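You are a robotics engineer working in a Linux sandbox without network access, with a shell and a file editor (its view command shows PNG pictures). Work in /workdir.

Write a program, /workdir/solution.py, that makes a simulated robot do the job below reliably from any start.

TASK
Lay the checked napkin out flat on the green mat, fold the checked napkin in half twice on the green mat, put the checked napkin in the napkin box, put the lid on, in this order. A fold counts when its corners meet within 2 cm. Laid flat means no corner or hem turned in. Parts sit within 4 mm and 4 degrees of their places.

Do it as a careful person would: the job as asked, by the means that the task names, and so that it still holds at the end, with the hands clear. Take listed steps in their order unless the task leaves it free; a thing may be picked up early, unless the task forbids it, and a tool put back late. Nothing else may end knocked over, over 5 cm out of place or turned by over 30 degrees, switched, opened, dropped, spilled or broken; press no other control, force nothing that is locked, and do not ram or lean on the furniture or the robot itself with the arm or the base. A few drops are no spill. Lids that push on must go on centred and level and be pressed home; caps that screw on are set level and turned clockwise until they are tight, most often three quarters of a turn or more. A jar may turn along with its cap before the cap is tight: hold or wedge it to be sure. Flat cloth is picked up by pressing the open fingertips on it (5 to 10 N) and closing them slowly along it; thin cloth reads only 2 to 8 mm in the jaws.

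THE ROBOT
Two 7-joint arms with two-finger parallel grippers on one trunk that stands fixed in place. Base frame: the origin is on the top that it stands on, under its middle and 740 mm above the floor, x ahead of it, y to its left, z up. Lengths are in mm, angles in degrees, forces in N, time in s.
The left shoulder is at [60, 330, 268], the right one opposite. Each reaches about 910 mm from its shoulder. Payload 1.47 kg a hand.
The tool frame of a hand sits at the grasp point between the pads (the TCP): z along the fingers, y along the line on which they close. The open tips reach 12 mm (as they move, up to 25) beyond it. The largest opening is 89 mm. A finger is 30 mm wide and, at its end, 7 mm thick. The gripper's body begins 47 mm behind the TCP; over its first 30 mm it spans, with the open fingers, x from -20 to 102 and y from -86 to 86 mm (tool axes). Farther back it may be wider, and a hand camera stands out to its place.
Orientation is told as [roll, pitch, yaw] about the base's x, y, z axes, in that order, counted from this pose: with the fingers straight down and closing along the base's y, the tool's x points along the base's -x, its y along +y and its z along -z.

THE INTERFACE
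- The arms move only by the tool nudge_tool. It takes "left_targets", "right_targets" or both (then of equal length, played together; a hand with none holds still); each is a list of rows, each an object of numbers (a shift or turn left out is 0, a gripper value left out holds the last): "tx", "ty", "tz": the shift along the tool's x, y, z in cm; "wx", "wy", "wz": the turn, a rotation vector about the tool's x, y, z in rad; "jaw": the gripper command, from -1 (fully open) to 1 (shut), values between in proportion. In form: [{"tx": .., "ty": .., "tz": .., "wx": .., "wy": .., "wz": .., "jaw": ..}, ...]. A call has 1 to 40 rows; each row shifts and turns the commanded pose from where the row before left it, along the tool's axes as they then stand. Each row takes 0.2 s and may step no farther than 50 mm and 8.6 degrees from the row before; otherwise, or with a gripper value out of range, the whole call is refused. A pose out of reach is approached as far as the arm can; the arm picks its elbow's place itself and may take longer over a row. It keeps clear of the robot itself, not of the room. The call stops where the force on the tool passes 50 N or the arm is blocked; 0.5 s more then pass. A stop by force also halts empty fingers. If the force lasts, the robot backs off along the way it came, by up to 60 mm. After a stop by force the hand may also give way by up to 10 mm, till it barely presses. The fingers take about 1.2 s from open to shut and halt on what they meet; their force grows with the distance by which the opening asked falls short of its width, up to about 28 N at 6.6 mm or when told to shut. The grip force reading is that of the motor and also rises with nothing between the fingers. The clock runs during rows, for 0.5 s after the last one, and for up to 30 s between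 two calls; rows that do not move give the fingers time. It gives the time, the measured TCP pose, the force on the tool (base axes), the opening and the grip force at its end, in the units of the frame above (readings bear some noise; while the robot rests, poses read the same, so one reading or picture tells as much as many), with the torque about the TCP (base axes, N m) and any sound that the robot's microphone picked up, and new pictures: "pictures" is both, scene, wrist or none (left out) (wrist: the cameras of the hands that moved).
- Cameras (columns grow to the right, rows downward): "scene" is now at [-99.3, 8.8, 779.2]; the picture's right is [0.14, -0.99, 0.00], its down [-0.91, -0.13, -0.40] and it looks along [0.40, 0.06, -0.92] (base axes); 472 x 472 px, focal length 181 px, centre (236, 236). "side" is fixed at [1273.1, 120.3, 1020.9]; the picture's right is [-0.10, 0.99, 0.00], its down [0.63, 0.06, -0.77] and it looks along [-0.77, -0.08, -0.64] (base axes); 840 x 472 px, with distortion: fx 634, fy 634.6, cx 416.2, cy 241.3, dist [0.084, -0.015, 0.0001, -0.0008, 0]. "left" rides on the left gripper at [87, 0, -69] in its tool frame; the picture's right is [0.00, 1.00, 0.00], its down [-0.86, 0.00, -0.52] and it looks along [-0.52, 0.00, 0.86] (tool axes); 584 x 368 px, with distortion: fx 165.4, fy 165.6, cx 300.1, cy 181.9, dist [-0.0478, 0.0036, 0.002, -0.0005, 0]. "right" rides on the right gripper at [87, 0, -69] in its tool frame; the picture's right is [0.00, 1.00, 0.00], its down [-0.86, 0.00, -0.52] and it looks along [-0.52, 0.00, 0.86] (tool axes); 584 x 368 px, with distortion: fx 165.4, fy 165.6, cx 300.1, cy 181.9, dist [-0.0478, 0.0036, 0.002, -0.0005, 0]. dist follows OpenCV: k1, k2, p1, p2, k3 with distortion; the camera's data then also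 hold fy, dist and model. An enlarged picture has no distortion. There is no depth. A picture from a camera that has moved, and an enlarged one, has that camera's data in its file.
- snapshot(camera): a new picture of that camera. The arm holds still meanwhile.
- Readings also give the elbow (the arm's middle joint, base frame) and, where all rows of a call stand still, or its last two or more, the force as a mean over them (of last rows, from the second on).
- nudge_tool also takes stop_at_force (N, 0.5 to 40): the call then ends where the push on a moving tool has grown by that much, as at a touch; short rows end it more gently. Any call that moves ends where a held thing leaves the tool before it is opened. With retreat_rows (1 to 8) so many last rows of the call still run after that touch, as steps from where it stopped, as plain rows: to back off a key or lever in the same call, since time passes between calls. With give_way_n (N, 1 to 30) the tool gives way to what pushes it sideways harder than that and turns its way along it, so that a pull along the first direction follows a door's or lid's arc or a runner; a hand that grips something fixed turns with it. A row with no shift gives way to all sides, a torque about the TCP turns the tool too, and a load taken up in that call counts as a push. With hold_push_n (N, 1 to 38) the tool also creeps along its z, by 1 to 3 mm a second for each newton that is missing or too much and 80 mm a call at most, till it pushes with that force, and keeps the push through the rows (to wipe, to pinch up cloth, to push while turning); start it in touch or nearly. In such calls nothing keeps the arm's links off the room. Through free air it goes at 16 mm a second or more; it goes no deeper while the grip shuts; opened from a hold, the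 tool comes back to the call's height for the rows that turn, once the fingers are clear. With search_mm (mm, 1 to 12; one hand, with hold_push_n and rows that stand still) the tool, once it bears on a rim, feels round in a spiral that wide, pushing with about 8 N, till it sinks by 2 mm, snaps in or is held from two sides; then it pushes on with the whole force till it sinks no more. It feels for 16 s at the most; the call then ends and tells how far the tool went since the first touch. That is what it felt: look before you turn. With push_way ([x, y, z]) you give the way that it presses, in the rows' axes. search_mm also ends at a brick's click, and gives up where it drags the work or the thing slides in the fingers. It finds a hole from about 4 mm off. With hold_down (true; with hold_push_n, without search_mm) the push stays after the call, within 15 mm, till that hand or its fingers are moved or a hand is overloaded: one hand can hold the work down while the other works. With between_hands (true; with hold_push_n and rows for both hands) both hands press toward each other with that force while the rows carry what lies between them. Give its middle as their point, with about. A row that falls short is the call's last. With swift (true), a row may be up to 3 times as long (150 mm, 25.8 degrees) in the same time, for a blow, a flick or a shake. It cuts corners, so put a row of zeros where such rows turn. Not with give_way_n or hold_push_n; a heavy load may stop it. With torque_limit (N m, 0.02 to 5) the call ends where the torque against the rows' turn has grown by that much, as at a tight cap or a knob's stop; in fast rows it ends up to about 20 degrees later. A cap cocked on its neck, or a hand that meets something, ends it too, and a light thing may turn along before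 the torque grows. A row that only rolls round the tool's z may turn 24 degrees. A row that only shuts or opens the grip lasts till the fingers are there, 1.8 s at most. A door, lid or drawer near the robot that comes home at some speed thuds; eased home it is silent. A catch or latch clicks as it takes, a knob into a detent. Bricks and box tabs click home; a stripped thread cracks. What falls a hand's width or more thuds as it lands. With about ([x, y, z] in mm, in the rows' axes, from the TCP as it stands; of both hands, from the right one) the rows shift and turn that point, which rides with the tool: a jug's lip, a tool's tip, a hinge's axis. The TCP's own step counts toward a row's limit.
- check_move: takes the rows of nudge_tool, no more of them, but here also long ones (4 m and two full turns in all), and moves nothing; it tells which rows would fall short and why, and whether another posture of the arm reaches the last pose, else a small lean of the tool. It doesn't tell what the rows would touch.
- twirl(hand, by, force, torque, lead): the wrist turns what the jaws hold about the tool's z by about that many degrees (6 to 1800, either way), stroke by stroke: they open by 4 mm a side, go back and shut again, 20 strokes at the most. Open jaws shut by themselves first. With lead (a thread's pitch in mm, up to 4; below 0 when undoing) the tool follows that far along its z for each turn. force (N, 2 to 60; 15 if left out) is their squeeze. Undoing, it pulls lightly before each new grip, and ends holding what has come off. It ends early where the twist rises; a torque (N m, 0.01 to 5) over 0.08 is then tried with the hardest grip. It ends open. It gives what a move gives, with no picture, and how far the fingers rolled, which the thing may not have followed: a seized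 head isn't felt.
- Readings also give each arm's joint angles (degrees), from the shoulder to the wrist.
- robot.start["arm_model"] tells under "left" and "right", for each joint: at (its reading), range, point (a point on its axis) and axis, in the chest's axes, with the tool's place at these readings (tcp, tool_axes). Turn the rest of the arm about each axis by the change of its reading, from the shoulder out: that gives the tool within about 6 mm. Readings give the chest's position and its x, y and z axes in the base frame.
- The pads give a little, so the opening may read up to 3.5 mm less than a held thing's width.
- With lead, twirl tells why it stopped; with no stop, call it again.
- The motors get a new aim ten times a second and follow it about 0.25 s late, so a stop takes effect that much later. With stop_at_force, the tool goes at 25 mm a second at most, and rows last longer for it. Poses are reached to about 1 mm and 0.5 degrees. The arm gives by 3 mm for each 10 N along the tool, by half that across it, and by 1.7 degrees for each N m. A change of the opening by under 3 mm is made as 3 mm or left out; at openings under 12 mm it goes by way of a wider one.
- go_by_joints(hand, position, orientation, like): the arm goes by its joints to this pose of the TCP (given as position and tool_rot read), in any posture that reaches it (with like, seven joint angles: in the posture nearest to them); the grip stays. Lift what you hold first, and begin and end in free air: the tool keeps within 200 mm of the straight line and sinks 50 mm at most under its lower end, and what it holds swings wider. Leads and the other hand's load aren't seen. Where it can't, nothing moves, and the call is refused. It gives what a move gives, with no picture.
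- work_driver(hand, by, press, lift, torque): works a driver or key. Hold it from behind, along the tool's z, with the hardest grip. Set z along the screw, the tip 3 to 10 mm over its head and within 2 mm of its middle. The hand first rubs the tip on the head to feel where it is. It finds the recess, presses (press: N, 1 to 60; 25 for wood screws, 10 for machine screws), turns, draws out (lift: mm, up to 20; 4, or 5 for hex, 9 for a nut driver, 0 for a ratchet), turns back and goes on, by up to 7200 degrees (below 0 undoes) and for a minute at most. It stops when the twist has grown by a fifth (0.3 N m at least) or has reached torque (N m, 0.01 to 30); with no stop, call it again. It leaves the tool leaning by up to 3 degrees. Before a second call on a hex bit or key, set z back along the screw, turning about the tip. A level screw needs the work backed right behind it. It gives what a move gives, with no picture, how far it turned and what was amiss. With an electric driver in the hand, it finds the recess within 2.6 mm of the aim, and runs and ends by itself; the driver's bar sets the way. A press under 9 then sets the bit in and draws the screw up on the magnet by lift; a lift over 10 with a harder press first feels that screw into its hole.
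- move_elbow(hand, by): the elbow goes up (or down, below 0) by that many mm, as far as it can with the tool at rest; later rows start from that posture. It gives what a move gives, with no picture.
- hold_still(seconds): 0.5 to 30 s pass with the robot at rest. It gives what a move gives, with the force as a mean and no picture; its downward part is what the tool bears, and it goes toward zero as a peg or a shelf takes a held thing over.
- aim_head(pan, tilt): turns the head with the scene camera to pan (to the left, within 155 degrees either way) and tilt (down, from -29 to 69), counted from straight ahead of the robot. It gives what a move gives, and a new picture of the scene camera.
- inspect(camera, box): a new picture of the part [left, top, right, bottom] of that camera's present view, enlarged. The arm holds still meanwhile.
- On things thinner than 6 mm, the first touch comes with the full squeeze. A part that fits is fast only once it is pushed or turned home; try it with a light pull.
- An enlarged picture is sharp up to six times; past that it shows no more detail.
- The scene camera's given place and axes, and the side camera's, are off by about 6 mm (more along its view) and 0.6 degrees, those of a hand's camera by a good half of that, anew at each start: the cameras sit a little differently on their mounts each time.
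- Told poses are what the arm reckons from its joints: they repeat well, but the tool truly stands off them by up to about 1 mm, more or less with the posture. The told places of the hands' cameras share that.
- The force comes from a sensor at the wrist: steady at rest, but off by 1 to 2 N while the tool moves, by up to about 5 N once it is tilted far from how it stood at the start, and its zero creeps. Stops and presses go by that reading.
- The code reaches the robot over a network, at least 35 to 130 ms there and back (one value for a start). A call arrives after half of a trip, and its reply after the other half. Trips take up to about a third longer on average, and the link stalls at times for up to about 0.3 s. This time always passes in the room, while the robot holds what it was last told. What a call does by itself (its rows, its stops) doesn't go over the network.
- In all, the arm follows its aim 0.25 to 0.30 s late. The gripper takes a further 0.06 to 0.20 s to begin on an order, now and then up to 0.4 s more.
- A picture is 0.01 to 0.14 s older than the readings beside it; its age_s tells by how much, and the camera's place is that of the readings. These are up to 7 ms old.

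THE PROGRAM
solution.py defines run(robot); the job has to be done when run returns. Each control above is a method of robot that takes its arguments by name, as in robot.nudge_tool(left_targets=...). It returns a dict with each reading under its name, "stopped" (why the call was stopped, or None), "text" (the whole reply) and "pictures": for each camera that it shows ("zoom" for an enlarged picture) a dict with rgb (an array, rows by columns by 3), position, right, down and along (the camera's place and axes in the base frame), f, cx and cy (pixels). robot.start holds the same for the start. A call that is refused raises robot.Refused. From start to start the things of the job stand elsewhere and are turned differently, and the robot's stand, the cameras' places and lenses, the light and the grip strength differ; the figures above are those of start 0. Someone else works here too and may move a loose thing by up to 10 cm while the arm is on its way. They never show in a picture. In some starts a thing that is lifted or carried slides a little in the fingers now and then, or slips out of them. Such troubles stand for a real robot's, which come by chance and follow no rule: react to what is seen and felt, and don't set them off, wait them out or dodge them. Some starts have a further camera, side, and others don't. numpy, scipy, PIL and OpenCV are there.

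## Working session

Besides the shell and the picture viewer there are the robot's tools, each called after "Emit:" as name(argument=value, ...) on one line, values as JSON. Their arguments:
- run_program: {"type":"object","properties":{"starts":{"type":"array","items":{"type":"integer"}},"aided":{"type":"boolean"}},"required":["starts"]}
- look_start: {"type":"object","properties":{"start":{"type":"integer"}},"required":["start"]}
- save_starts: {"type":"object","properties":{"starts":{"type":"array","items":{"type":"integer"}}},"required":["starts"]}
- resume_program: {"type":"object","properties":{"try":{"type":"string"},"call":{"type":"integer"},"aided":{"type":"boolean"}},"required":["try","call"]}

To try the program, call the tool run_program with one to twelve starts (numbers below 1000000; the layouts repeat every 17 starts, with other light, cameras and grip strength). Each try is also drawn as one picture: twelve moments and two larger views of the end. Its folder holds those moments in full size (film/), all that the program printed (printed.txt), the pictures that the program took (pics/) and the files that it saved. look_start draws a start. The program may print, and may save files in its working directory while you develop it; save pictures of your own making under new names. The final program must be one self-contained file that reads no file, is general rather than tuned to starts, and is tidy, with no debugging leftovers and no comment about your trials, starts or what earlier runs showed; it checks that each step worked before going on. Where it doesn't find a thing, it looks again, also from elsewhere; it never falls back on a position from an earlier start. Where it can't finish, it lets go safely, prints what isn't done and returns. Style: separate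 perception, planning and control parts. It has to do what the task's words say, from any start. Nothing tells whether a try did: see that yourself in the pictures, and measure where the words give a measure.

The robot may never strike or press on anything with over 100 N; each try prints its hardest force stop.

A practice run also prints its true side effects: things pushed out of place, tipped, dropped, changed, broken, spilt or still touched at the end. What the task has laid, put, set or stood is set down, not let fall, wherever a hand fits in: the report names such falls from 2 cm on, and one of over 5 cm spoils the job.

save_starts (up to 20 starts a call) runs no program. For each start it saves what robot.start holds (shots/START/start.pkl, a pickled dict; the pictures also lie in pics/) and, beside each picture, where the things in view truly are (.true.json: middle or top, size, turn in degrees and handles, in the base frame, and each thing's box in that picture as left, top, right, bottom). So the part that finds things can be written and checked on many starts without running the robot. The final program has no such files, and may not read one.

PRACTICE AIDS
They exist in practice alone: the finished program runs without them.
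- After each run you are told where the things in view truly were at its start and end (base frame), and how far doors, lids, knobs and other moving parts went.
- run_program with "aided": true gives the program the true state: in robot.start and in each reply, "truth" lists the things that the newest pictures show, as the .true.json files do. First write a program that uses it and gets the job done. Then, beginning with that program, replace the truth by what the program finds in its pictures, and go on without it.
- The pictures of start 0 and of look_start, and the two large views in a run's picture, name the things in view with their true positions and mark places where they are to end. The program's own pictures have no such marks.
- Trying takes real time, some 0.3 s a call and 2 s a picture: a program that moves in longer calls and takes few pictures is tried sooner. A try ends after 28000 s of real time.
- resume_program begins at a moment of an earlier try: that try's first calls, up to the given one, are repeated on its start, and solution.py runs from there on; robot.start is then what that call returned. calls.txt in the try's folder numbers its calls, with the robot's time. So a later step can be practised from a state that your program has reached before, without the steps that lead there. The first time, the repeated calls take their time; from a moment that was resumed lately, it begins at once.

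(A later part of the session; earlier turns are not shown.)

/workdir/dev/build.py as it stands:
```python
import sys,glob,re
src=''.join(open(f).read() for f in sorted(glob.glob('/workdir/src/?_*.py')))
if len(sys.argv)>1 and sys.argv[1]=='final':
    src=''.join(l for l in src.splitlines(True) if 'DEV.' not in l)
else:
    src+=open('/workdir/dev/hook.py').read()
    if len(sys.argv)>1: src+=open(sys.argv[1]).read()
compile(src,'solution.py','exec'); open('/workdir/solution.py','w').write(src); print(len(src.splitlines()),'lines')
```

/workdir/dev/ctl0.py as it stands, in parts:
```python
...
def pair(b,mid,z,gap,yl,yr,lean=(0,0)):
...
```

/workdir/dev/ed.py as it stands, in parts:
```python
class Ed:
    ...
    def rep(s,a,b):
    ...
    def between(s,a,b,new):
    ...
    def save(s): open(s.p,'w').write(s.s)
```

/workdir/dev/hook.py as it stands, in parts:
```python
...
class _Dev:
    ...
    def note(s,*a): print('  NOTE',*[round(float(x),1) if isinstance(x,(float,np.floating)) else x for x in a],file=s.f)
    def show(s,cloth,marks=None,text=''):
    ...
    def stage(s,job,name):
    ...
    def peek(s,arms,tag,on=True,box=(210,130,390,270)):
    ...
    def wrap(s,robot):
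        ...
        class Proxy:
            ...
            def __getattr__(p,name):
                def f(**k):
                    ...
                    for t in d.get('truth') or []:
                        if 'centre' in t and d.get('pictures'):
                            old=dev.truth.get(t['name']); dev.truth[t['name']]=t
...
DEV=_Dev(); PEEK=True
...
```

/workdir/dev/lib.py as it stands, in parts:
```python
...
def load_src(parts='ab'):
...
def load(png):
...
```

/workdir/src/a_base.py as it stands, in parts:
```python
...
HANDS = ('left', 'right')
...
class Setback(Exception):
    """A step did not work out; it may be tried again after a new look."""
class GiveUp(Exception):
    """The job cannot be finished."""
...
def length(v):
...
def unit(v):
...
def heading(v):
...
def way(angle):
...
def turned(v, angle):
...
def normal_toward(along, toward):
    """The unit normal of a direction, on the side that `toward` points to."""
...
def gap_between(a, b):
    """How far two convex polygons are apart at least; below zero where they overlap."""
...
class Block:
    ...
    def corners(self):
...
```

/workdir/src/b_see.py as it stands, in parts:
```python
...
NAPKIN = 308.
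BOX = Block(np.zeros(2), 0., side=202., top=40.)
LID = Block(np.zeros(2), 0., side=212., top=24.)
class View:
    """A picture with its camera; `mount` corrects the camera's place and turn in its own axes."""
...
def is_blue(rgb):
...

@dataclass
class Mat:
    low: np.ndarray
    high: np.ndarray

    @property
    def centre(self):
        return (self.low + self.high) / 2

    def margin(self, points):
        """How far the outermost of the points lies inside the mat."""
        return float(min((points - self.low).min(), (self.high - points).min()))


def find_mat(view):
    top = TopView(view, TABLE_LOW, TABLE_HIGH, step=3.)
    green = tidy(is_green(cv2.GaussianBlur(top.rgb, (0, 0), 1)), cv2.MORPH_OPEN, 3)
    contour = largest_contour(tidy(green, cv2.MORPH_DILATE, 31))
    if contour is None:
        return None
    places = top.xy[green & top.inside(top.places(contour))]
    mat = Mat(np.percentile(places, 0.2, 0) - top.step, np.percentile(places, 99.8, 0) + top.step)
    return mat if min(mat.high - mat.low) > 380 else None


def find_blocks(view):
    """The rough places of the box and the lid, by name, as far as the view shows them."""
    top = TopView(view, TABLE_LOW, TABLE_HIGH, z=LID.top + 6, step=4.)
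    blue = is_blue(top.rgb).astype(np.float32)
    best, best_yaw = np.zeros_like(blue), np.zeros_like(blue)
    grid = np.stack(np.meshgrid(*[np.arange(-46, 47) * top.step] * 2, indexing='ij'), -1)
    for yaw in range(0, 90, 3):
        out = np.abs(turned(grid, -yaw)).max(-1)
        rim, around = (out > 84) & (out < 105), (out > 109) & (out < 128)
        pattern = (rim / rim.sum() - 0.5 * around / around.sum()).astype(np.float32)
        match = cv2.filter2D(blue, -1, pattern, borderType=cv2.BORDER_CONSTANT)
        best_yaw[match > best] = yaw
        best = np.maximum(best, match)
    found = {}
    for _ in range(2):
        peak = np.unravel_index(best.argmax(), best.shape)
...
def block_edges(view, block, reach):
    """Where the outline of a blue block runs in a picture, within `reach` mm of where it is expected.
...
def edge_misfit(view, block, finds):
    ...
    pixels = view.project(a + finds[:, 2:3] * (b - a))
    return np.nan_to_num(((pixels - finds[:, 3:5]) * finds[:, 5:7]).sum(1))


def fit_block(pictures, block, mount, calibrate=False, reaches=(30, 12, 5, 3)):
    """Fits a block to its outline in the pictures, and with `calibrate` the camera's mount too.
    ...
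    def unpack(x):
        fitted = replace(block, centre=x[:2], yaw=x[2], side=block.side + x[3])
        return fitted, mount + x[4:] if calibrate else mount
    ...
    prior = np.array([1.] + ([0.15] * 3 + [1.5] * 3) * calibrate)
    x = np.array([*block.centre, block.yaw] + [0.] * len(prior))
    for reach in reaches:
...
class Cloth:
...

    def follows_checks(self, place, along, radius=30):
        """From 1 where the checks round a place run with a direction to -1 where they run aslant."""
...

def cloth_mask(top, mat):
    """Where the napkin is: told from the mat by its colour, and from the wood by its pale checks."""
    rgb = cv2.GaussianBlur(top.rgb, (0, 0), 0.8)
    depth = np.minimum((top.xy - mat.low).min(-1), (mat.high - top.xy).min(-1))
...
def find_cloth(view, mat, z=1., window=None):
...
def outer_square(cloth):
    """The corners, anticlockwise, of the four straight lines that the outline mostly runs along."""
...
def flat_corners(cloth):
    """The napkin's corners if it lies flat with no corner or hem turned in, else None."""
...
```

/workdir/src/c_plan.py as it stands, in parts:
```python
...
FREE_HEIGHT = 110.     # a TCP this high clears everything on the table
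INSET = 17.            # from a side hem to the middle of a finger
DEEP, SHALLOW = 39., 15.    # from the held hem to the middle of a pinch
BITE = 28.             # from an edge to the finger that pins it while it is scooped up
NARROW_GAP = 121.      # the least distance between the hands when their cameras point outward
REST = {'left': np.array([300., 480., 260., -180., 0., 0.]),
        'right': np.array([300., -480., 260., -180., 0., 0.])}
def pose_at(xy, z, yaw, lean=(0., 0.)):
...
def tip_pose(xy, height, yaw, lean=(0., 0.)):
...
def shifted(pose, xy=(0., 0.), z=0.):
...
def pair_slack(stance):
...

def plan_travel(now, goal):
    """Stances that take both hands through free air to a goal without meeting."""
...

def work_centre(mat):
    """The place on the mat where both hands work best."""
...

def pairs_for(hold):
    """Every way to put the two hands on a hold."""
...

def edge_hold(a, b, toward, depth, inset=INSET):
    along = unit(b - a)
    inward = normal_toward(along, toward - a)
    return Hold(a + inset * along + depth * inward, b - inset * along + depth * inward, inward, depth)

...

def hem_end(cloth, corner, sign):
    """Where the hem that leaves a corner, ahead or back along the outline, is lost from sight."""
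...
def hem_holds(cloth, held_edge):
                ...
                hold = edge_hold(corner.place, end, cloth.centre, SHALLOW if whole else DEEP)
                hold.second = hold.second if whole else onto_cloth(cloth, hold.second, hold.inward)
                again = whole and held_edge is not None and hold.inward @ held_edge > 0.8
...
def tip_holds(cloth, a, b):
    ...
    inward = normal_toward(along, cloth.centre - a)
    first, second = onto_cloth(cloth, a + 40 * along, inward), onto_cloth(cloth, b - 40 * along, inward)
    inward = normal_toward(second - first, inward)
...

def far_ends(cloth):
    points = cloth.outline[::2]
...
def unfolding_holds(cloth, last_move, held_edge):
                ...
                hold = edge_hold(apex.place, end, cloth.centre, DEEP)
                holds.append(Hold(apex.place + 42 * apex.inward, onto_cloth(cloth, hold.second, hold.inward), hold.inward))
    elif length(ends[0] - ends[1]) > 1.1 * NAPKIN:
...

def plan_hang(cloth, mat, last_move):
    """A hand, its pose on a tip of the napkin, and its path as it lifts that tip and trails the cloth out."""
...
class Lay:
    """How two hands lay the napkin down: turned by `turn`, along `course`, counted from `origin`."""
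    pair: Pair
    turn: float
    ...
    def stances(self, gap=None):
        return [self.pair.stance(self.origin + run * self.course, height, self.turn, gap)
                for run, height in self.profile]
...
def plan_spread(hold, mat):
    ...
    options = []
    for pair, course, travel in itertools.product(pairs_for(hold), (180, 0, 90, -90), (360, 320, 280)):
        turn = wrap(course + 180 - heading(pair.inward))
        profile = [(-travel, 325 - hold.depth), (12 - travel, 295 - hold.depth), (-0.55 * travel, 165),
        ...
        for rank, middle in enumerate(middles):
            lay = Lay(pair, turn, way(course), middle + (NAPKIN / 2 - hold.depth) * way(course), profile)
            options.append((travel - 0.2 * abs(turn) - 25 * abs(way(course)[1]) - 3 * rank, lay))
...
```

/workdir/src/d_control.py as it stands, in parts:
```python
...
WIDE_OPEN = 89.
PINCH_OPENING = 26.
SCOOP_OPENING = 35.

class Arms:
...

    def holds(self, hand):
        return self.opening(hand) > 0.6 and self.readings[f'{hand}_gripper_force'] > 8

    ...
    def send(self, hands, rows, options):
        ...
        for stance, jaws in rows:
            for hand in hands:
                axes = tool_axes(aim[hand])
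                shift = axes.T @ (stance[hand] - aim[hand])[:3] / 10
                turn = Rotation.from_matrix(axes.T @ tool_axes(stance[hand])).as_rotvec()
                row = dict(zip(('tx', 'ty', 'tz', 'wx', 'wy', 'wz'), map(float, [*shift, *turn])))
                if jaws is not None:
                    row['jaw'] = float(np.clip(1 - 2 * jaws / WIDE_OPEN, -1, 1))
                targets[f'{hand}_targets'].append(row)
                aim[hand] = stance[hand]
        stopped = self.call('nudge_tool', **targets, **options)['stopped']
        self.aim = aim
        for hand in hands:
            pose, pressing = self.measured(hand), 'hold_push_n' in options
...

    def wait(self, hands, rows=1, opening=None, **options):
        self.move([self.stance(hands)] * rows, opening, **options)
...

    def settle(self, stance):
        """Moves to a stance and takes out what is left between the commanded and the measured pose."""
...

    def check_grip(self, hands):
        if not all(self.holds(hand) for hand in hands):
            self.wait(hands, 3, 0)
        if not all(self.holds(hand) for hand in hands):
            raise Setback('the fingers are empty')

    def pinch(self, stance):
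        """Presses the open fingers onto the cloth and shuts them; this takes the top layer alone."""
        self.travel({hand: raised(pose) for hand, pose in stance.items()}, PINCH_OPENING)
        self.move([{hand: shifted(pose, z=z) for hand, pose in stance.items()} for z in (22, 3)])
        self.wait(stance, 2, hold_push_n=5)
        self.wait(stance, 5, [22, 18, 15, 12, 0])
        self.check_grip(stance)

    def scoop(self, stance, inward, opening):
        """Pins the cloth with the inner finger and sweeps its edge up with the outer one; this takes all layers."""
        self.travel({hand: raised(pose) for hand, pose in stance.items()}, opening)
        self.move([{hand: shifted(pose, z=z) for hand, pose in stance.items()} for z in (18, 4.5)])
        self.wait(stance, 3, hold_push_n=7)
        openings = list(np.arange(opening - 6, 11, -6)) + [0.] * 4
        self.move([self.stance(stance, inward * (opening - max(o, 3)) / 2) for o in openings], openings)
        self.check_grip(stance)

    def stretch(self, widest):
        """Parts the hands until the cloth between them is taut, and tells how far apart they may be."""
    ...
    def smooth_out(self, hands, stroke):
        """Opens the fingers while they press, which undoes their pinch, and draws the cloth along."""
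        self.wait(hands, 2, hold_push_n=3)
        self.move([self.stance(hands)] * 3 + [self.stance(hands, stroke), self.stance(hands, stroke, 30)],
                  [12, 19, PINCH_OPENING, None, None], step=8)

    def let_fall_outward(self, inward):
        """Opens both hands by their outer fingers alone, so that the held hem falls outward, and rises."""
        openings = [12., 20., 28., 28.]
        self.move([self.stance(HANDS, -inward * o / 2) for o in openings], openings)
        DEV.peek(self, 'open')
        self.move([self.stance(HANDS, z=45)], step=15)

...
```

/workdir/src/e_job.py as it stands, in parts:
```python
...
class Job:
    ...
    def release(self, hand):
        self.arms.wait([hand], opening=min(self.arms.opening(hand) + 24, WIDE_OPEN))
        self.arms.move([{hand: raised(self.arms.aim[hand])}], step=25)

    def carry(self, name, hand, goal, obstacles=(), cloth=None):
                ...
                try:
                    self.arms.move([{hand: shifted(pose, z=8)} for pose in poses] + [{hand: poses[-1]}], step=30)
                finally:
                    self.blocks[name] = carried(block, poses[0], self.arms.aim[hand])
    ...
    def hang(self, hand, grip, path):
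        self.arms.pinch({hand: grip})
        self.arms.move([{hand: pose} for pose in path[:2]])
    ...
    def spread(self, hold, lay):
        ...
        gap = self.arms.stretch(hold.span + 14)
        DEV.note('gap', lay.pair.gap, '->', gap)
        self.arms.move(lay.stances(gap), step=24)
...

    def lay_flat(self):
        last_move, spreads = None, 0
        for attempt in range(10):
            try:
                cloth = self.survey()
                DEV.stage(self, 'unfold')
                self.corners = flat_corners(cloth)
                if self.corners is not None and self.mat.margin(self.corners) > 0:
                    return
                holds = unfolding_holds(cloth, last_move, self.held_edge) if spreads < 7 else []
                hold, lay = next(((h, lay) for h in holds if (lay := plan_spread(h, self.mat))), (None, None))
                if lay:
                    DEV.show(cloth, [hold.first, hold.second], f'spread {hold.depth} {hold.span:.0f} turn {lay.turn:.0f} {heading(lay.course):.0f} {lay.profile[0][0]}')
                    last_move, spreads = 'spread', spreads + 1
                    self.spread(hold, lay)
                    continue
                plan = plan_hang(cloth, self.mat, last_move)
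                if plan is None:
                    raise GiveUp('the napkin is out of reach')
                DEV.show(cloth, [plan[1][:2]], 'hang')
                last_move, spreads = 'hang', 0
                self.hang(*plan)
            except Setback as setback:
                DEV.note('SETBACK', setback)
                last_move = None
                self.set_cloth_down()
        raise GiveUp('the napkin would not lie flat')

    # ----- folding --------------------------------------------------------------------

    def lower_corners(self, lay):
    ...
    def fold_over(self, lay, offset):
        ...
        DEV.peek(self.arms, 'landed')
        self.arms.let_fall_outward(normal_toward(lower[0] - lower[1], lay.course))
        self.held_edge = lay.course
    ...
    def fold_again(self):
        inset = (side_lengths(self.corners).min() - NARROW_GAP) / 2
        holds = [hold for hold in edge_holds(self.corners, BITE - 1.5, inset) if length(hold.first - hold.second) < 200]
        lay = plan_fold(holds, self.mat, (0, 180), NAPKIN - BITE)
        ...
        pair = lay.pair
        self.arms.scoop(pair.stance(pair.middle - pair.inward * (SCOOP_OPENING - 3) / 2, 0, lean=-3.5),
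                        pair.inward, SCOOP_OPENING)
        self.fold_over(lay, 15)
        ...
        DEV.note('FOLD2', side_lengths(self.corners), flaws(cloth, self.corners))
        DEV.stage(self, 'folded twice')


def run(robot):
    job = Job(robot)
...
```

View /workdir/v/m.png

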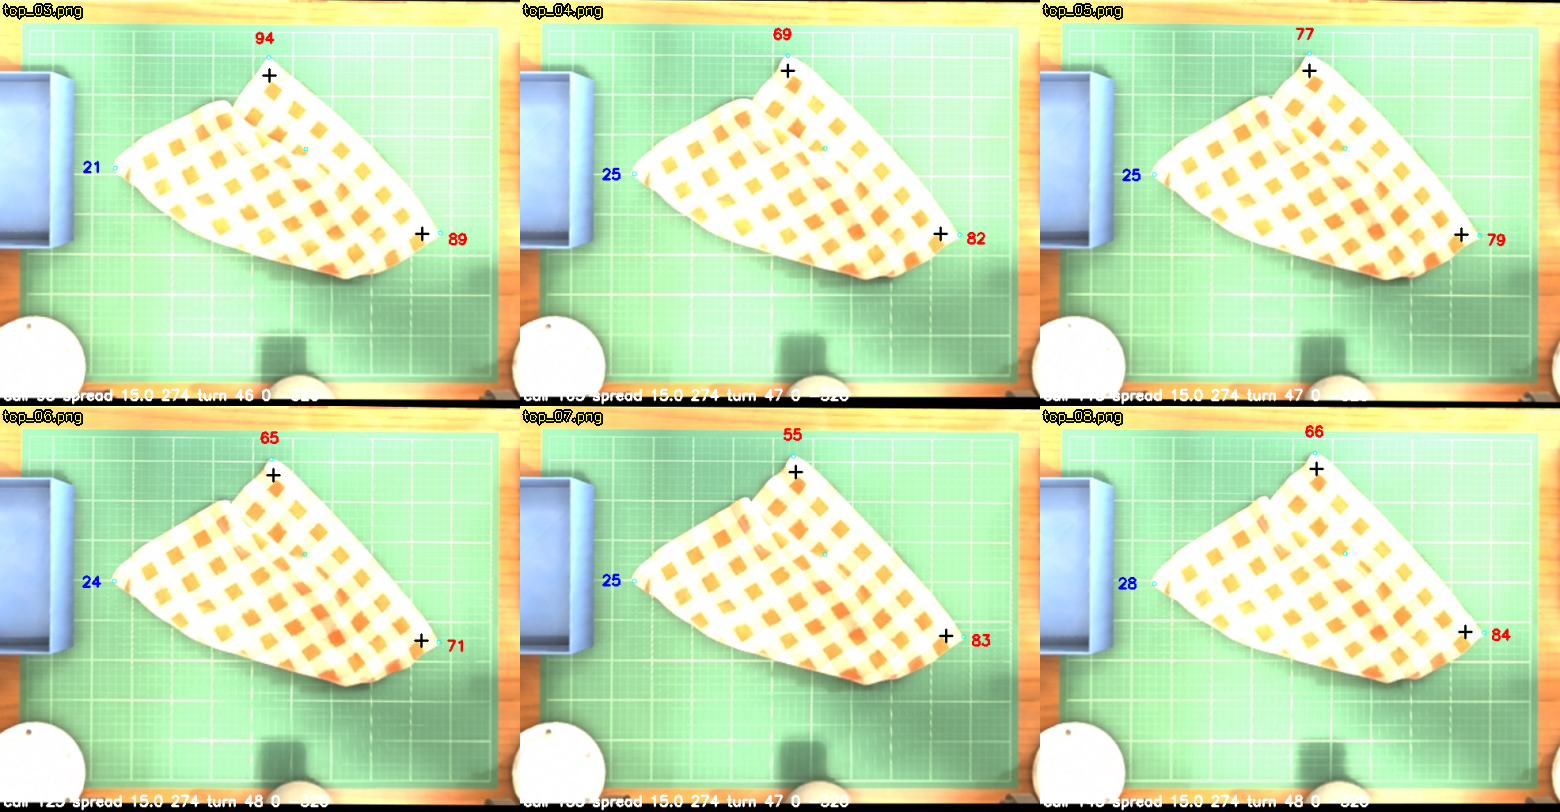

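```bash
cd /workdir; python3 dev/mont.py v/m.png 2 700 runs/021_start3/pics/061_left.png runs/021_start3/pics/062_zoom.png runs/021_start3/pics/050_zoom.png; grep calibrate runs/021_start3/log.txt
cat > dev/t5.py <<'E'
from lib import *
S=load_src('ab')
p=load('/workdir/runs/021_start3/pics/062_zoom.png'); v=S.View(p)
b=S.replace(S.BOX,centre=np.array([334.,384]))
for r in (30,12,5):
    f=S.block_edges(v,b,r); print(r,np.bincount(f[:,0].astype(int),minlength=8))
im=p['rgb'][:,:,::-1].copy(); f=S.block_edges(v,b,30)
for q in f: cv2.circle(im,(int(q[3]),int(q[4])),2,(0,0,255),-1)
im2=im.copy(); im2[S.is_blue(p['rgb'].astype(float))]=(255,0,0)
cv2.imwrite('/workdir/v/n.png',np.hstack([im,im2]))
E
cd dev; python3 t5.py
```

```text
  NOTE calibrate box (Block(centre=array([344.7, 248.2]), yaw=np.float64(21.97456043801564), side=np.float64(202.43002255078883), top=40.0, foot=0.0), array([ 0.3,  2.9,  1. ,  0.1, -0.3, -0.2]))
  NOTE calibrate lid (Block(centre=array([ 368.3, -260.4]), yaw=np.float64(51.992179669562674), side=np.float64(212.51700419091677), top=24.0, foot=0.0), array([ 3.6, -1.1, -1.1, -0.3,  0.1,  0. ]))
30 [ 0  0  0  0 30 30 30 30]
12 [ 0  0  0  0 30 30 30 30]
5 [ 0  0  0  0 10  0 30  0]
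```

View /workdir/v/n.png

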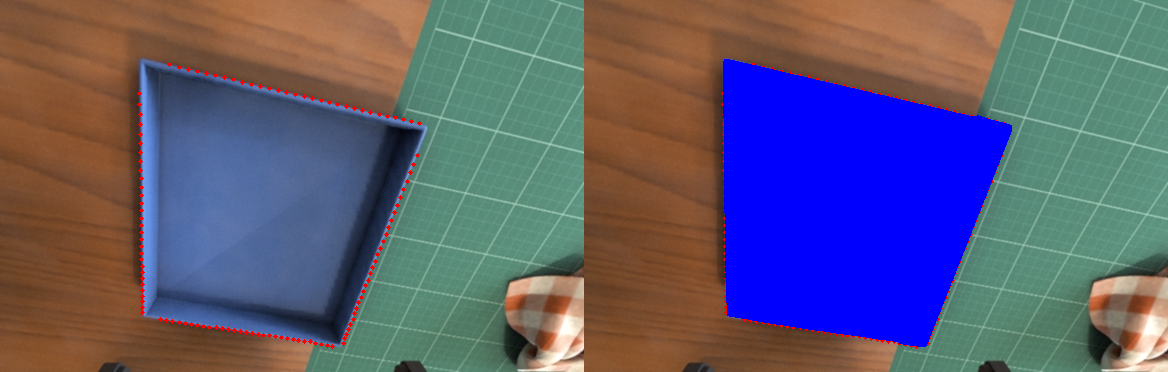

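```bash
cd /workdir; cat >> dev/t5.py <<'E'
mount=np.array([0.3,2.9,1.,0.1,-0.3,-0.2])
orig=S.least_squares
def ls(f,x,**k):
    r=orig(f,x,**k); print(x,'->',r.x,r.status,r.nfev,np.percentile(abs(f(r.x)),[25,50,75,100])); return r
S.least_squares=ls
print(S.fit_block([p],b,mount))
print(S.find_blocks(S.View(load('/workdir/runs/021_start3/pics/061_left.png'),mount)))
E
cd dev; python3 t5.py
```

```text
30 [ 0  0  0  0 30 30 30 30]
12 [ 0  0  0  0 30 30 30 30]
5 [ 0  0  0  0 10  0 30  0]
[334. 384.   0.   0.] -> [338.2 386.2   0.5   0.3] 4 12 [0.  0.1 0.1 0.5]
[338.2 386.2   0.5   0.3] -> [338.1 386.2   0.5   0.3] 4 4 [0.  0.1 0.1 0.5]
[338.1 386.2   0.5   0.3] -> [338.2 386.2   0.5   0.3] 4 3 [0.1 0.1 0.1 0.5]
[338.2 386.2   0.5   0.3] -> [338.1 386.2   0.5   0.3] 2 3 [0.1 0.1 0.1 0.5]
(Block(centre=array([338.1, 386.2]), yaw=np.float64(0.48685730562873447), side=np.float64(202.26676586877977), top=40.0, foot=0.0), array([ 0.3,  2.9,  1. ,  0.1, -0.3, -0.2]))
{'box': Block(centre=array([334., 384.]), yaw=0.0, side=202.0, top=40.0, foot=0.0)}
```

```bash
cd /workdir; cat > dev/t5.py <<'E'
from lib import *
S=load_src('ab')
mount=np.array([0.3,2.9,1.,0.1,-0.3,-0.2])
orig=S.least_squares
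for f in sorted(glob.glob('/workdir/runs/021_start3/pics/0[6-8]*_zoom.png')):
    p=load(f); n=int(f[-12:-9])
    b=S.find_blocks(S.View(load(f[:-12]+'%03d_left.png'%(n-1)),mount))['box']
    print(n,b.centre,b.yaw,S.fit_block([p],b,mount))
print({k:v for k,v in p.items() if k!='rgb'})
E
cd dev; python3 t5.py; grep -n "locate box" ../runs/021_start*/log.txt | grep False | cut -c1-140 | awk -F: '{print $1}' | uniq -c; python3 -c "import scipy,numpy; print(scipy.__version__,numpy.__version__)"
```

```text
62 [334. 384.] 0.0 (Block(centre=array([338.1, 386.2]), yaw=np.float64(0.48685730562873447), side=np.float64(202.26676586877977), top=40.0, foot=0.0), array([ 0.3,  2.9,  1. ,  0.1, -0.3, -0.2]))
65 [334. 384.] 0.0 (Block(centre=array([338.2, 386.4]), yaw=np.float64(0.46693267029761265), side=np.float64(202.19720262257778), top=40.0, foot=0.0), array([ 0.3,  2.9,  1. ,  0.1, -0.3, -0.2]))
69 [334. 384.] 0.0 (Block(centre=array([338.1, 386.4]), yaw=np.float64(0.47145324798336385), side=np.float64(202.2670708044799), top=40.0, foot=0.0), array([ 0.3,  2.9,  1. ,  0.1, -0.3, -0.2]))
72 [334. 384.] 0.0 (Block(centre=array([338.1, 386.4]), yaw=np.float64(0.47310327683137865), side=np.float64(202.25243461228433), top=40.0, foot=0.0), array([ 0.3,  2.9,  1. ,  0.1, -0.3, -0.2]))
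75 [334. 384.] 0.0 (Block(centre=array([338.1, 386.4]), yaw=np.float64(0.4728930466378811), side=np.float64(202.25636347506034), top=40.0, foot=0.0), array([ 0.3,  2.9,  1. ,  0.1, -0.3, -0.2]))
81 [334. 384.] 0.0 (Block(centre=array([338.1, 386.4]), yaw=np.float64(0.46496434014390897), side=np.float64(202.26004615916054), top=40.0, foot=0.0), array([ 0.3,  2.9,  1. ,  0.1, -0.3, -0.2]))
84 [334. 384.] 0.0 (Block(centre=array([338.1, 386.4]), yaw=np.float64(0.4700346790595424), side=np.float64(202.24508722968721), top=40.0, foot=0.0), array([ 0.3,  2.9,  1. ,  0.1, -0.3, -0.2]))
87 [334. 384.] 0.0 (Block(centre=array([338.1, 386.4]), yaw=np.float64(0.46309780142569246), side=np.float64(202.24862942638345), top=40.0, foot=0.0), array([ 0.3,  2.9,  1. ,  0.1, -0.3, -0.2]))
{'position': [417.2, 402.4, 299.4], 'right': [0.1967, -0.9805, 0.0016], 'down': [-0.8407, -0.1677, 0.5149], 'along': [-0.5045, -0.1026, -0.8573], 'f': 306.6, 'cx': 266.1, 'cy': 315.4, 'age_s': 0.041}
     25 ../runs/021_start3/log.txt
1.16.1 2.3.5
```

```bash
cd /workdir; cat > dev/t5.py <<'E'
from lib import *
S=load_src('ab')
mount=np.array([0.3,2.9,1.,0.1,-0.3,-0.2])
p=load('/workdir/runs/021_start3/pics/062_zoom.png')
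rng=np.random.default_rng(0); bad=0
for k in range(40):
    m=mount+rng.uniform(-.05,.05,6)
    for yaw in (0.,):
        b=S.replace(S.BOX,centre=np.array([334.,384]),yaw=yaw)
        r=S.fit_block([p],b,m)
        if r is None: bad+=1; mb=m
print(bad)
if bad:
    orig=S.least_squares
    def ls(f,x,**k):
        r=orig(f,x,**k); print(x,'->',r.x,r.status,r.nfev,np.percentile(abs(f(r.x)),[25,50,75,100])); return r
    S.least_squares=ls; S.fit_block([p],b,mb)
E
cd dev; python3 t5.py; diff <(sed -n '1,/development hook/p' ../runs/021_start3/solution.py) <(sed -n '1,/development hook/p' ../solution.py) | head; cat ../runs/021_start3/printed.txt | head -20
```

```text
10
[334. 384.   0.   0.] -> [813.8 469.4  59.9  -0. ] 3 31 [0. 0. 0. 0.]
 'experiment' in globals() else _run)(DEV.wrap(robot))
         ~~~~~~~~~~~~~~~~~~~~~~~~~~~~~~~~~~~~~~~~~~~~~~~~~~~^^^^^^^^^^^^^^^^^
  File "solution.py", line 1382, in run
    job.clear_mat()
    ~~~~~~~~~~~~~^^
  File "solution.py", line 1256, in clear_mat
    self.carry(name, hand, free[0] if free else max(places, key=lambda p: p.centre[0]), cloth=cloth)
    ~~~~~~~~~~^^^^^^^^^^^^^^^^^^^^^^^^^^^^^^^^^^^^^^^^^^^^^^^^^^^^^^^^^^^^^^^^^^^^^^^^^^^^^^^^^^^^^^
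  File "solution.py", line 1237, in carry
    raise GiveUp(f'the {name} could not be moved')
<run_path>.GiveUp: the box could not be moved
```

```bash
cd /workdir; cat dev/ed.py; ls runs/021_start7/*.pkl; cat >> dev/lib.py <<'E'

def survey_of(S,run,call):
    """cloth, mat, state of the survey that ended at that call"""
    clock,st,mounts,aim=pickle.load(open(f'/workdir/runs/{run}/state_{call:04d}.pkl','rb'))
    mat=S.Mat(**st['mat']); n=pic_of(run,call)
    return S.find_cloth(S.View(load(n),mounts['right']),mat),mat,st,mounts,aim
def pic_of(run,call):
    L=[l for l in open(f'/workdir/runs/{run}/log.txt') if l.startswith('[') and l.split()[3].startswith('inspe')]
    k=[int(l.split()[0][1:]) for l in L].index(call)
    return sorted(glob.glob(f'/workdir/runs/{run}/pics/*_zoom.png'))[k]
E
cat > dev/t6.py <<'E'
from lib import *
S=load_src('abc')
cloth,mat,st,mounts,aim=survey_of(S,'021_start7',137)
holds=S.unfolding_holds(cloth,'spread',st['held_edge'])
for h in holds:
    lay=S.plan_spread(h,mat)
    if lay: break
goal={h:S.raised(p) for h,p in lay.pair.stance(lay.pair.middle,0).items()}
print(aim,goal,S.pair_slack(goal))
T=S.plan_travel(aim,goal)
for a,b in zip(T,T[1:]): print(b,[round(S.pair_slack({h:a[h]+s*(b[h]-a[h]) for h in S.HANDS})) for s in np.linspace(0,1,21)])
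E
cd dev; python3 t6.py
```

```text
class Ed:
    def __init__(s,name):
        import glob; s.p=glob.glob(f'/workdir/src/{name}_*.py')[0]; s.s=open(s.p).read()
    def rep(s,a,b):
        assert s.s.count(a)==1,(s.s.count(a),a); s.s=s.s.replace(a,b); return s
    def between(s,a,b,new):
        i=s.s.index(a); j=s.s.index(b,i+1) if b else len(s.s); s.s=s.s[:i]+new+s.s[j:]; return s
    def save(s): open(s.p,'w').write(s.s)
runs/021_start7/state_0071.pkl
runs/021_start7/state_0083.pkl
runs/021_start7/state_0093.pkl
runs/021_start7/state_0103.pkl
runs/021_start7/state_0113.pkl
runs/021_start7/state_0123.pkl
runs/021_start7/state_0137.pkl
runs/021_start7/state_0142.pkl
runs/021_start7/state_0147.pkl
runs/021_start7/state_0157.pkl
{'left': array([ 300.,  480.,  260., -180.,    0.,    0.]), 'right': array([ 320.,    0.,  370., -180.,    0.,  -12.])} {'left': array([ 516.4, -106. ,  110. , -357.5,    0. ,    0. ]), 'right': array([ 246. , -118. ,  110. , -177.5,    0. ,    0. ])} 10.661243390026016
{'left': array([ 300.,  480.,  260., -180.,    0.,    0.]), 'right': array([ 300., -480.,  260., -180.,    0.,    0.])} [293, 313, 333, 354, 374, 394, 415, 436, 457, 471, 482, 489, 490, 485, 474, 457, 438, 422, 410, 402, 398]
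{'left': array([ 516.4, -106. ,  110. , -357.5,    0. ,    0. ]), 'right': array([ 246. , -118. ,  110. , -177.5,    0. ,    0. ])} [398, 412, 430, 453, 479, 507, 535, 530, 486, 442, 399, 358, 319, 114, 70, 33, 6, -11, -16, -9, 11]
{'left': array([ 516.4, -106. ,  110. , -357.5,    0. ,    0. ]), 'right': array([ 246. , -118. ,  110. , -177.5,    0. ,    0. ])} [11, 11, 11, 11, 11, 11, 11, 11, 11, 11, 11, 11, 11, 11, 11, 11, 11, 11, 11, 11, 11]
```

```bash
cd /workdir/dev; cat > e1.py <<'E'
from ed import Ed
b=Ed('b')
b.rep("return np.nan_to_num(((pixels - finds[:, 3:5]) * finds[:, 5:7]).sum(1))","return np.nan_to_num(((pixels - finds[:, 3:5]) * finds[:, 5:7]).sum(1), nan=200.)")
b.rep("fitted = replace(block, centre=x[:2], yaw=x[2], side=block.side + x[3])","fitted = replace(block, centre=block.centre + x[:2], yaw=block.yaw + x[2], side=block.side + x[3])")
b.rep("x = np.array([*block.centre, block.yaw] + [0.] * len(prior))","x = np.zeros(3 + len(prior))")
b.between("    def follows_checks","\n\ndef cloth_mask",'''    def weave_at(self, place, radius=30):
        near = self.weave[np.linalg.norm(self.top.xy - place, axis=-1) < radius]
        return near.sum() / (np.abs(near).sum() + 1e-6)

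    def follows_checks(self, place, along):
        """From 1 where the checks round a place run with a direction to -1 where they run aslant."""
        return float((self.weave_at(place) * np.exp(-4j * np.radians(heading(along)))).real)

    def along_checks(self, place, along):
        """The run of the checks round a place that is nearest to a direction."""
        return turned(along, wrap(np.angle(self.weave_at(place), deg=True) / 4 - heading(along), 90))
''')
b.save()

c=Ed('c')
c.between("def plan_travel","def work_centre",'''def parted(stance):
    """A stance with the hands drawn away from each other."""
    apart = 70 * unit((stance['left'] - stance['right'])[:2])
    return {hand: hover_pose(hand, pose[:2] + sign * apart, pose[2], pose[3])
            for (hand, pose), sign in zip(stance.items(), (1, -1))}


def plan_travel(now, goal):
    """Stances that take both hands through free air to a goal without meeting."""
    def room(stops):
        return min(pair_slack({hand: a[hand] + share * (b[hand] - a[hand]) for hand in HANDS})
                   for a, b in zip(stops, stops[1:]) for share in np.linspace(0.06, 1, 16))

    start, end = ({hand: raised(stance[hand]) for hand in HANDS} for stance in (now, goal))
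    detours = ([[]] + [[{**start, hand: end[hand]}] for hand in HANDS]
               + [[{**end, hand: REST[hand]}] for hand in HANDS] + [[REST]])
    routes = [[start, *before, *detour, *after, end] for detour in detours
              for before in ([], [parted(start)]) for after in ([], [parted(end)])]
    enough = min(5, pair_slack(start) - 1, pair_slack(end) - 1)
    return (next((route for route in routes if room(route) >= enough), None) or max(routes, key=room)) + [goal]


''')
c.between("@dataclass\nclass Hold","def edge_hold(",'''@dataclass
class Hold:
    """Places on the napkin, one for each hand that is to take it, and the way from them into the cloth."""
    places: list
    inward: np.ndarray
    depth: float = DEEP                 # how far they lie from the edge
    span: float = NAPKIN - 2 * INSET    # the most cloth that there can be between them
    closing: list = None                # the lines on which the fingers shut, if not the inward one


@dataclass
class Grasp:
    """The hands on one edge of the napkin, as they took hold of it."""
    places: dict
    yaws: dict
    inward: np.ndarray

    @property
    def middle(self):
        return np.mean(list(self.places.values()), 0)

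    @property
    def gap(self):
        return 2 * max(length(place - self.middle) for place in self.places.values())

    def stance(self, middle, height, turn=0., gap=None, lean=0.):
        scale = gap / self.gap if gap else 1
        return {hand: tip_pose(middle + scale * turned(place - self.middle, turn), height, self.yaws[hand] + turn,
                               turned(self.inward, turn) * lean) for hand, place in self.places.items()}

    def lift(self, middle, height, turn):
        """Stances that lift the napkin and bring it, turned, over another place."""
        return [self.stance(self.middle + share * (middle - self.middle), 70 + share ** .6 * (height - 70), share * turn)
                for share in np.linspace(0, 1, 7)]


def grasps_for(hold):
    """Every way to put hands on a hold."""
    closing = hold.closing or [hold.inward] * len(hold.places)
    for hands in itertools.permutations(HANDS, len(hold.places)):
        for yaws in itertools.product(*map(yaws_closing_along, hands, hold.places, closing)):
            grasp = Grasp(dict(zip(hands, hold.places)), dict(zip(hands, yaws)), hold.inward)
            if slack([grasp.stance(grasp.middle, 0), grasp.stance(grasp.middle, FREE_HEIGHT)]) >= 0:
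                yield grasp


''')
c.rep("return Hold(a + inset * along + depth * inward, b - inset * along + depth * inward, inward, depth)","return Hold([a + inset * along + depth * inward, b - inset * along + depth * inward], inward, depth)")
c.rep('''def hem_end(cloth''','''def loose_hold(cloth, places, inward, span=NAPKIN - 2 * INSET):
    """A hold near the places whose pinches run with the checks, since the cloth hardly buckles aslant."""
    closing = [cloth.along_checks(place, inward) for place in places]
    places = [onto_cloth(cloth, place, line) for place, line in zip(places, closing)]
    return Hold(places, normal_toward(places[1] - places[0], inward), DEEP, span, closing)


def hem_end(cloth''')
c.rep("hold.second = hold.second if whole else onto_cloth(cloth, hold.second, hold.inward)","hold = hold if whole else loose_hold(cloth, hold.places, hold.inward)")
c.between("    first, second = onto_cloth(cloth, a + 40","def far_ends",'''    places = [a + 40 * along, b - 40 * along]
    return [loose_hold(cloth, places, side * inward, min(length(b - a) + 10, 380)) for side in (1, -1)]


''')
c.rep("holds.append(Hold(apex.place + 42 * apex.inward, onto_cloth(cloth, hold.second, hold.inward), hold.inward))","holds.append(loose_hold(cloth, [apex.place + 42 * apex.inward, hold.places[1]], hold.inward))")
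c.between("def plan_hang","@dataclass\nclass Lay",'''def plan_hangs(cloth, mat, last_move):
    """Ways to lift a tip of the napkin and trail the cloth out: the hand, its pose on the tip, and its path."""
    centre = work_centre(mat)

    def promise(corner):
        trailing = last_move == 'hang' and corner.place[1] < cloth.centre[1]
        return corner.quality + length(corner.place - cloth.centre) / 150 + 0.5 * trailing

    for corner in sorted(cloth.corners, key=promise, reverse=True):
        inward = unit(corner.inward + unit(cloth.centre - corner.place))
        closing = cloth.along_checks(corner.place + 36 * inward, inward)
        place = onto_cloth(cloth, corner.place + 36 * inward, closing)
        options = [(hand, side, yaw) for hand, side in (('right', 1), ('left', -1))
                   for yaw in yaws_closing_along(hand, place, closing)]
        for hand, side, yaw in options:
            end_yaw = yaw + wrap(-90 * side - heading(inward))
            path = [tip_pose(place, 150, yaw)] + [
                tip_pose(centre + [0, side * y], height, end_yaw)
                for y, height in ((-250, 425), (-235, 385), (-150, 330), (0, 190), (150, 40), (200, 6))]
            if slack([{hand: pose} for pose in [tip_pose(place, 0, yaw)] + path]) >= 0:
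                yield hand, tip_pose(place, 0, yaw), path
                break


''')
c.s=c.s.replace("pairs_for","grasps_for").replace("pair: Pair","grasp: Grasp").replace("self.pair.","self.grasp.").replace("lay.pair.","lay.grasp.").replace("for pair, course","for grasp, course").replace("heading(pair.inward)","heading(grasp.inward)").replace("Lay(pair,","Lay(grasp,").replace("pair.gap","grasp.gap").replace("How two hands lay","How the hands lay")
c.s+='''

def plan_packing(hold, box):
    """Lifts the folded napkin by its crease and draws it over a wall into the box; the origin is that wall."""
    profile = [(-30, 195), (-25, 155), (40, 130), (80, 100), (100, 55), (118, 24), (PACKED_RUN, 13)]
    options = []
    for grasp, k in itertools.product(grasps_for(hold), range(4)):
        course = way(box.yaw + 90 * k)
        turn = wrap(heading(-course) - heading(grasp.inward))
        lay = Lay(grasp, turn, course, box.centre - BOX_INSIDE / 2 * course, profile)
        room = slack(lay.stances() + lay.lift())
        if room > 3:
            options.append((abs(turn) - min(room, 40), lay))
    return min(options, key=lambda option: option[0], default=(0, None))[1]
'''
c.rep("REST = {'left'","BOX_INSIDE = 196.\nPACKED_RUN = 148.      # from the wall behind the packed napkin to the fingers on its crease\nREST = {'left'")
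c.save()

d=Ed('d')
d.rep("PINCH_OPENING = 26.","PINCH_OPENING = 26.\nCOMPLIANCE = np.array([0.15, 0.15, 0.3])    # how far the arm gives for each newton")
d.rep("return self.opening(hand) > 0.6 and self.readings[f'{hand}_gripper_force'] > 8","return self.opening(hand) > 0.5")
d.rep("    def holds(self, hand):","    def push(self, hand):\n        return self.readings[f'{hand}_force'][2]\n\n    def holds(self, hand):")
d.between("        self.aim = aim\n","    def wait(",'''        for hand in hands:
            pose = self.measured(hand)
            pose[:3] -= COMPLIANCE * self.readings[f'{hand}_force']
            error = pose - aim[hand]
            if 'hold_push_n' not in options and (length(error[:3]) > 8 or length(error[3:]) > 4):
                stopped = stopped or f'the {hand} hand fell short of its aim'
            self.aim[hand] = aim[hand] + error * (1 if stopped else np.array([1, 1, 1, 0.3, 0.3, 0.3]))
        return stopped

''')
d.between("    def settle(","    def scoop(",'''    def check_grip(self, hands):
        if not all(self.holds(hand) for hand in hands):
            raise Setback('the fingers are empty')

    def press(self, hands, force):
        for _ in range(4):
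            self.wait(hands, 2, hold_push_n=force)
            if all(self.push(hand) > 0.5 * force for hand in hands):
                return

    def pinch(self, stance, opening=PINCH_OPENING):
        """Presses the open fingers onto the cloth and shuts them; this takes the top layer alone."""
        self.travel({hand: raised(pose) for hand, pose in stance.items()}, opening)
        for wider in (0, 8, 16):
            self.move([{hand: shifted(pose, z=z) for hand, pose in stance.items()} for z in (14, 2.5)], opening + wider)
            self.press(stance, 5 + wider / 5)
            self.wait(stance, opening=0, hold_push_n=5 + wider / 5)
            self.move([self.stance(stance, z=14)], may_stop=True)
            stance = {hand: pose for hand, pose in stance.items() if not self.holds(hand)}
            if not stance:
                return
        raise Setback('the fingers are empty')

''')
d.rep("        self.wait(stance, 3, hold_push_n=7)\n","        self.press(stance, 7)\n")
d.rep("        self.move([self.stance(stance, inward * (opening - max(o, 3)) / 2) for o in openings], openings)\n","        self.move([self.stance(stance, inward * (opening - max(o, 3)) / 2) for o in openings], openings)\n        self.move([self.stance(stance, z=14)])\n")
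d.rep("def let_fall_outward(self, inward):","def let_fall_outward(self, hands, inward):")
d.rep("Opens both hands by","Opens the hands by")
d.rep("self.stance(HANDS, -inward * o / 2)","self.stance(hands, -inward * o / 2)")
d.rep("self.move([self.stance(HANDS, z=45)], step=15)","self.move([self.stance(hands, z=45)], step=15)")
d.rep("        self.wait(hands, 2, hold_push_n=3)\n","        self.press(hands, 3)\n")
d.save()

e=Ed('e')
e.s=e.s.replace("lay.pair","lay.grasp").replace("pair = lay.grasp","grasp = lay.grasp").replace("pair.stance(pair.middle - pair.inward","grasp.stance(grasp.middle - grasp.inward").replace("pair.inward, SCOOP","grasp.inward, SCOOP")
e.rep("""        self.arms.wait([hand], opening=min(self.arms.opening(hand) + 24, WIDE_OPEN))
        self.arms.move([{hand: raised(self.arms.aim[hand])}], step=25)""","""        self.arms.wait([hand], opening=min(self.arms.opening(hand) + 24, WIDE_OPEN), may_stop=True)
        self.arms.move([{hand: raised(self.arms.aim[hand])}], step=25, may_stop=True)""")
e.rep("""                    self.arms.move([{hand: shifted(pose, z=8)} for pose in poses] + [{hand: poses[-1]}], step=30)
""","""                    self.arms.move([{hand: shifted(pose, z=8)} for pose in poses], step=30)
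                    self.arms.move([{hand: poses[-1]}], step=3, may_stop=True, stop_at_force=3)
""")
e.rep("self.arms.pinch({hand: grip})","self.arms.pinch({hand: grip}, 34)")
e.rep("""        self.arms.pinch(lay.grasp.stance(lay.grasp.middle, 0))
        self.arms.move(lay.lift())""","""        self.arms.pinch(lay.grasp.stance(lay.grasp.middle, 0), PINCH_OPENING if hold.depth == SHALLOW else 32)
        self.arms.move(lay.lift())""")
e.between("    def lay_flat","    # ----- folding",'''    def lay_flat(self):
        last_move, spreads, setbacks = None, 0, 0
        for attempt in range(10):
            try:
                cloth = self.survey()
                DEV.stage(self, 'unfold')
                self.corners = flat_corners(cloth)
                if self.corners is not None and self.mat.margin(self.corners) > 0:
                    return
                holds = unfolding_holds(cloth, last_move, self.held_edge) if spreads < 7 else []
                plans = ((hold, lay) for hold in holds if (lay := plan_spread(hold, self.mat)))
                plan = next(itertools.islice(plans, setbacks // 2, None), None)
                if plan:
                    DEV.show(cloth, plan[0].places, f'spread {plan[0].depth} {plan[0].span:.0f} turn {plan[1].turn:.0f} {heading(plan[1].course):.0f} {plan[1].profile[0][0]}')
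                    self.spread(*plan)
                    last_move, spreads, setbacks = 'spread', spreads + 1, 0
                    continue
                plans = list(plan_hangs(cloth, self.mat, last_move))
                if not plans:
                    raise GiveUp('the napkin is out of reach')
                DEV.show(cloth, [plans[setbacks % len(plans)][1][:2]], 'hang')
                self.hang(*plans[setbacks % len(plans)])
                last_move, spreads, setbacks = 'hang', 0, 0
            except Setback as setback:
                DEV.note('SETBACK', setback)
                setbacks += 1
                self.set_cloth_down()
        raise GiveUp('the napkin would not lie flat')

''')
e.rep("self.arms.let_fall_outward(normal_toward","self.arms.let_fall_outward(HANDS, normal_toward")
e.rep("if length(hold.first - hold.second) < 200]","if length(np.subtract(*hold.places)) < 200]")
e.between("def run(robot)",None,'''    # ----- packing --------------------------------------------------------------------

    def pack(self):
        box = self.locate('box', 'left')
        self.corners = outer_square(self.survey())
        edge = min(edge_holds(self.corners, BITE - 1.5), key=lambda hold: hold.inward @ self.held_edge)
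        lay = plan_packing(replace(edge, places=[np.mean(edge.places, 0)]), box)
        if lay is None:
            raise Setback('there is no way to bring the napkin to the box')
        DEV.note('pack', lay.turn, lay.course, lay.origin, lay.grasp)
        grasp = lay.grasp
        self.arms.scoop(grasp.stance(grasp.middle - grasp.inward * (SCOOP_OPENING - 3) / 2, 0, lean=-5),
                        grasp.inward, SCOOP_OPENING)
        self.arms.move(lay.lift(), step=30)
        DEV.peek(self.arms, 'hanging')
        self.arms.move(lay.stances(), step=15)
        self.arms.let_fall_outward(grasp.places, -lay.course)
        self.locate('box', 'left')
        DEV.stage(self, 'packed')


def run(robot):
    job = Job(robot)
    job.clear_mat()
    job.lay_flat()
    job.fold_once()
    job.fold_again()
    job.pack()
''')
e.rep("        DEV.stage(self, 'folded twice')\n\n\n","        DEV.stage(self, 'folded twice')\n\n")
e.save()
E
python3 e1.py && cd .. && python3 dev/build.py && cd dev && sed -i 's/lay.pair/lay.grasp/g' t6.py && python3 t6.py; grep -n "pair\b\|\.first\|\.second" ../src/*.py
```

```text
1517 lines
{'left': array([ 300.,  480.,  260., -180.,    0.,    0.]), 'right': array([ 320.,    0.,  370., -180.,    0.,  -12.])} {'right': array([ 246. , -118. ,  110. , -174.1,    0. ,    0. ]), 'left': array([ 516.4, -106. ,  110. , -354.5,    0. ,    0. ])} 9.64622449565013
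{'left': array([ 297.1,  549.9,  260. , -180. ,    0. ,    0. ]), 'right': array([ 322.9,  -69.9,  370. , -180. ,    0. ,    0. ])} [293, 297, 301, 305, 309, 314, 318, 322, 325, 329, 333, 336, 340, 344, 348, 351, 354, 357, 361, 364, 367]
{'left': array([ 586.3, -102.9,  110. , -354.5,    0. ,    0. ]), 'right': array([ 176.1, -121.1,  110. , -174.1,    0. ,    0. ])} [367, 371, 371, 366, 356, 343, 325, 308, 289, 103, 84, 66, 51, 40, 35, 37, 47, 66, 91, 119, 171]
{'left': array([ 516.4, -106. ,  110. , -354.5,    0. ,    0. ]), 'right': array([ 246. , -118. ,  110. , -174.1,    0. ,    0. ])} [171, 168, 135, 128, 121, 115, 108, 101, 94, 87, 80, 73, 66, 59, 52, 45, 38, 31, 24, 17, 10]
{'right': array([ 246. , -118. ,  110. , -174.1,    0. ,    0. ]), 'left': array([ 516.4, -106. ,  110. , -354.5,    0. ,    0. ])} [10, 10, 10, 10, 10, 10, 10, 10, 10, 10, 10, 10, 10, 10, 10, 10, 10, 10, 10, 10, 10]
```

```bash
cd /workdir/dev; cat > e2.py <<'E'
from ed import Ed
c=Ed('c')
c.rep("# ----- napkin ---",'''def plan_capping(lid, box, hand):
    """The grip on the lid and the place on the box that a hand can bring it to; None if it cannot."""
    def room(option):
        grip, seat = option
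        end = riding_pose(grip, lid, seat)
        stances = [{hand: pose} for pose in (grip, raised(grip), end, raised(end, 150))]
        return min(slack(stances), 60) - 0.1 * abs(seat.yaw - lid.yaw)

    yaw = lid.yaw + wrap(box.yaw - lid.yaw, 90)
    seats = [replace(lid, centre=box.centre, yaw=yaw + turn) for turn in (0, 90, -90)]
    best = max(itertools.product(grips_on('lid', lid, hand), seats), key=room)
    return best if room(best) > 5 else None


def relay_place(lid, box, mat):
    """A place on the mat, clear of the box, where both hands reach the lid."""
    places = [replace(lid, centre=np.array([x, y], float), yaw=lid.yaw - wrap(lid.yaw, 90))
              for x in range(230, 480, 30) for y in range(-260, 0, 20)]
    places = [place for place in places if gap_between(place.corners(), box.corners()) > 30]
    return min(places, key=lambda place: length(place.centre - [max(330, mat.low[0] + 110), -60]))


# ----- napkin ---''')
c.save()
d=Ed('d')
d.rep("length(error[:3]) > 8 or length(error[3:]) > 4","length(error[:3]) > 15 or length(error[3:]) > 6")
d.save()
e=Ed('e')
e.between("\n\ndef run(robot)",None,'''
    # ----- closing the box ------------------------------------------------------------

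    def lid_in_hand(self, hand, lid, grip):
        """Measures where the lid hangs in the fingers."""
        pose = self.arms.measured(hand)
        rise = pose[2] - grip[2]
        expected = replace(carried(lid, grip, pose), foot=rise, top=LID.top + rise)
        fitted = fit_block([self.eyes.snapshot(hand).picture], expected, self.eyes.mounts[hand], reaches=(14, 6, 3))
        DEV.note('in hand', expected, fitted and fitted[0])
        return fitted[0] if fitted else expected

    def put_lid_on(self, hand):
        box = self.locate('box', hand)
        lid = self.locate('lid', hand)
        plan = plan_capping(lid, box, hand)
        if plan is None:
            raise Setback('the lid is out of reach')
        grip, seat = plan
        self.take('lid', hand, grip)
        self.lid_in_hand(hand, lid, grip)
        over = shifted(riding_pose(grip, lid, seat), z=BOX.top + 7)
        self.arms.move([{hand: shifted(grip, z=BOX.top + 7)}, {hand: over}], step=25)
        self.arms.move([{hand: over}])
        held = self.lid_in_hand(hand, lid, grip)
        over = riding_pose(self.arms.measured(hand), held, seat)
        self.arms.move([{hand: over}])
        self.arms.move([{hand: pose_at(over, grip[2] + 15, over[3])}], step=3, may_stop=True, stop_at_force=6)
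        DEV.note('skirt', self.arms.measured(hand)[2] - grip[2])
        self.arms.wait([hand], 5, hold_push_n=8)
        DEV.note('skirt', self.arms.measured(hand)[2] - grip[2])
        self.arms.wait([hand], 5, hold_push_n=18)
        DEV.note('skirt', self.arms.measured(hand)[2] - grip[2])
        self.release(hand)
        self.view_from(hand, hover_pose(hand, box.centre, 260))

    def close_box(self):
        self.carry('box', 'left', self.homes.get('box', self.blocks['box']))
        hand = 'right'
        if plan_capping(self.blocks['lid'], self.blocks['box'], hand) is None:
            self.carry('lid', hand, relay_place(self.blocks['lid'], self.blocks['box'], self.mat))
            hand = 'left'
        DEV.stage(self, 'box home')
        self.put_lid_on(hand)
        self.arms.travel({})


def run(robot):
    job = Job(robot)
    job.clear_mat()
    try:
        job.lay_flat()
        job.fold_once()
        job.fold_again()
        job.pack()
    except (Setback, GiveUp) as trouble:
        DEV.note('TROUBLE', trouble)
        job.set_cloth_down()
        job.homes['box'] = job.blocks['box']
    job.close_box()
''')
e.save()
E
python3 e2.py && cd .. && python3 dev/build.py; sed -i "s/if 'centre' in t and d.get('pictures'):/if 'centre' in t and d.get('pictures') and 'shirt' not in t['name']:/" dev/hook.py; python3 dev/build.py
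```

```text
1590 lines
1590 lines
```

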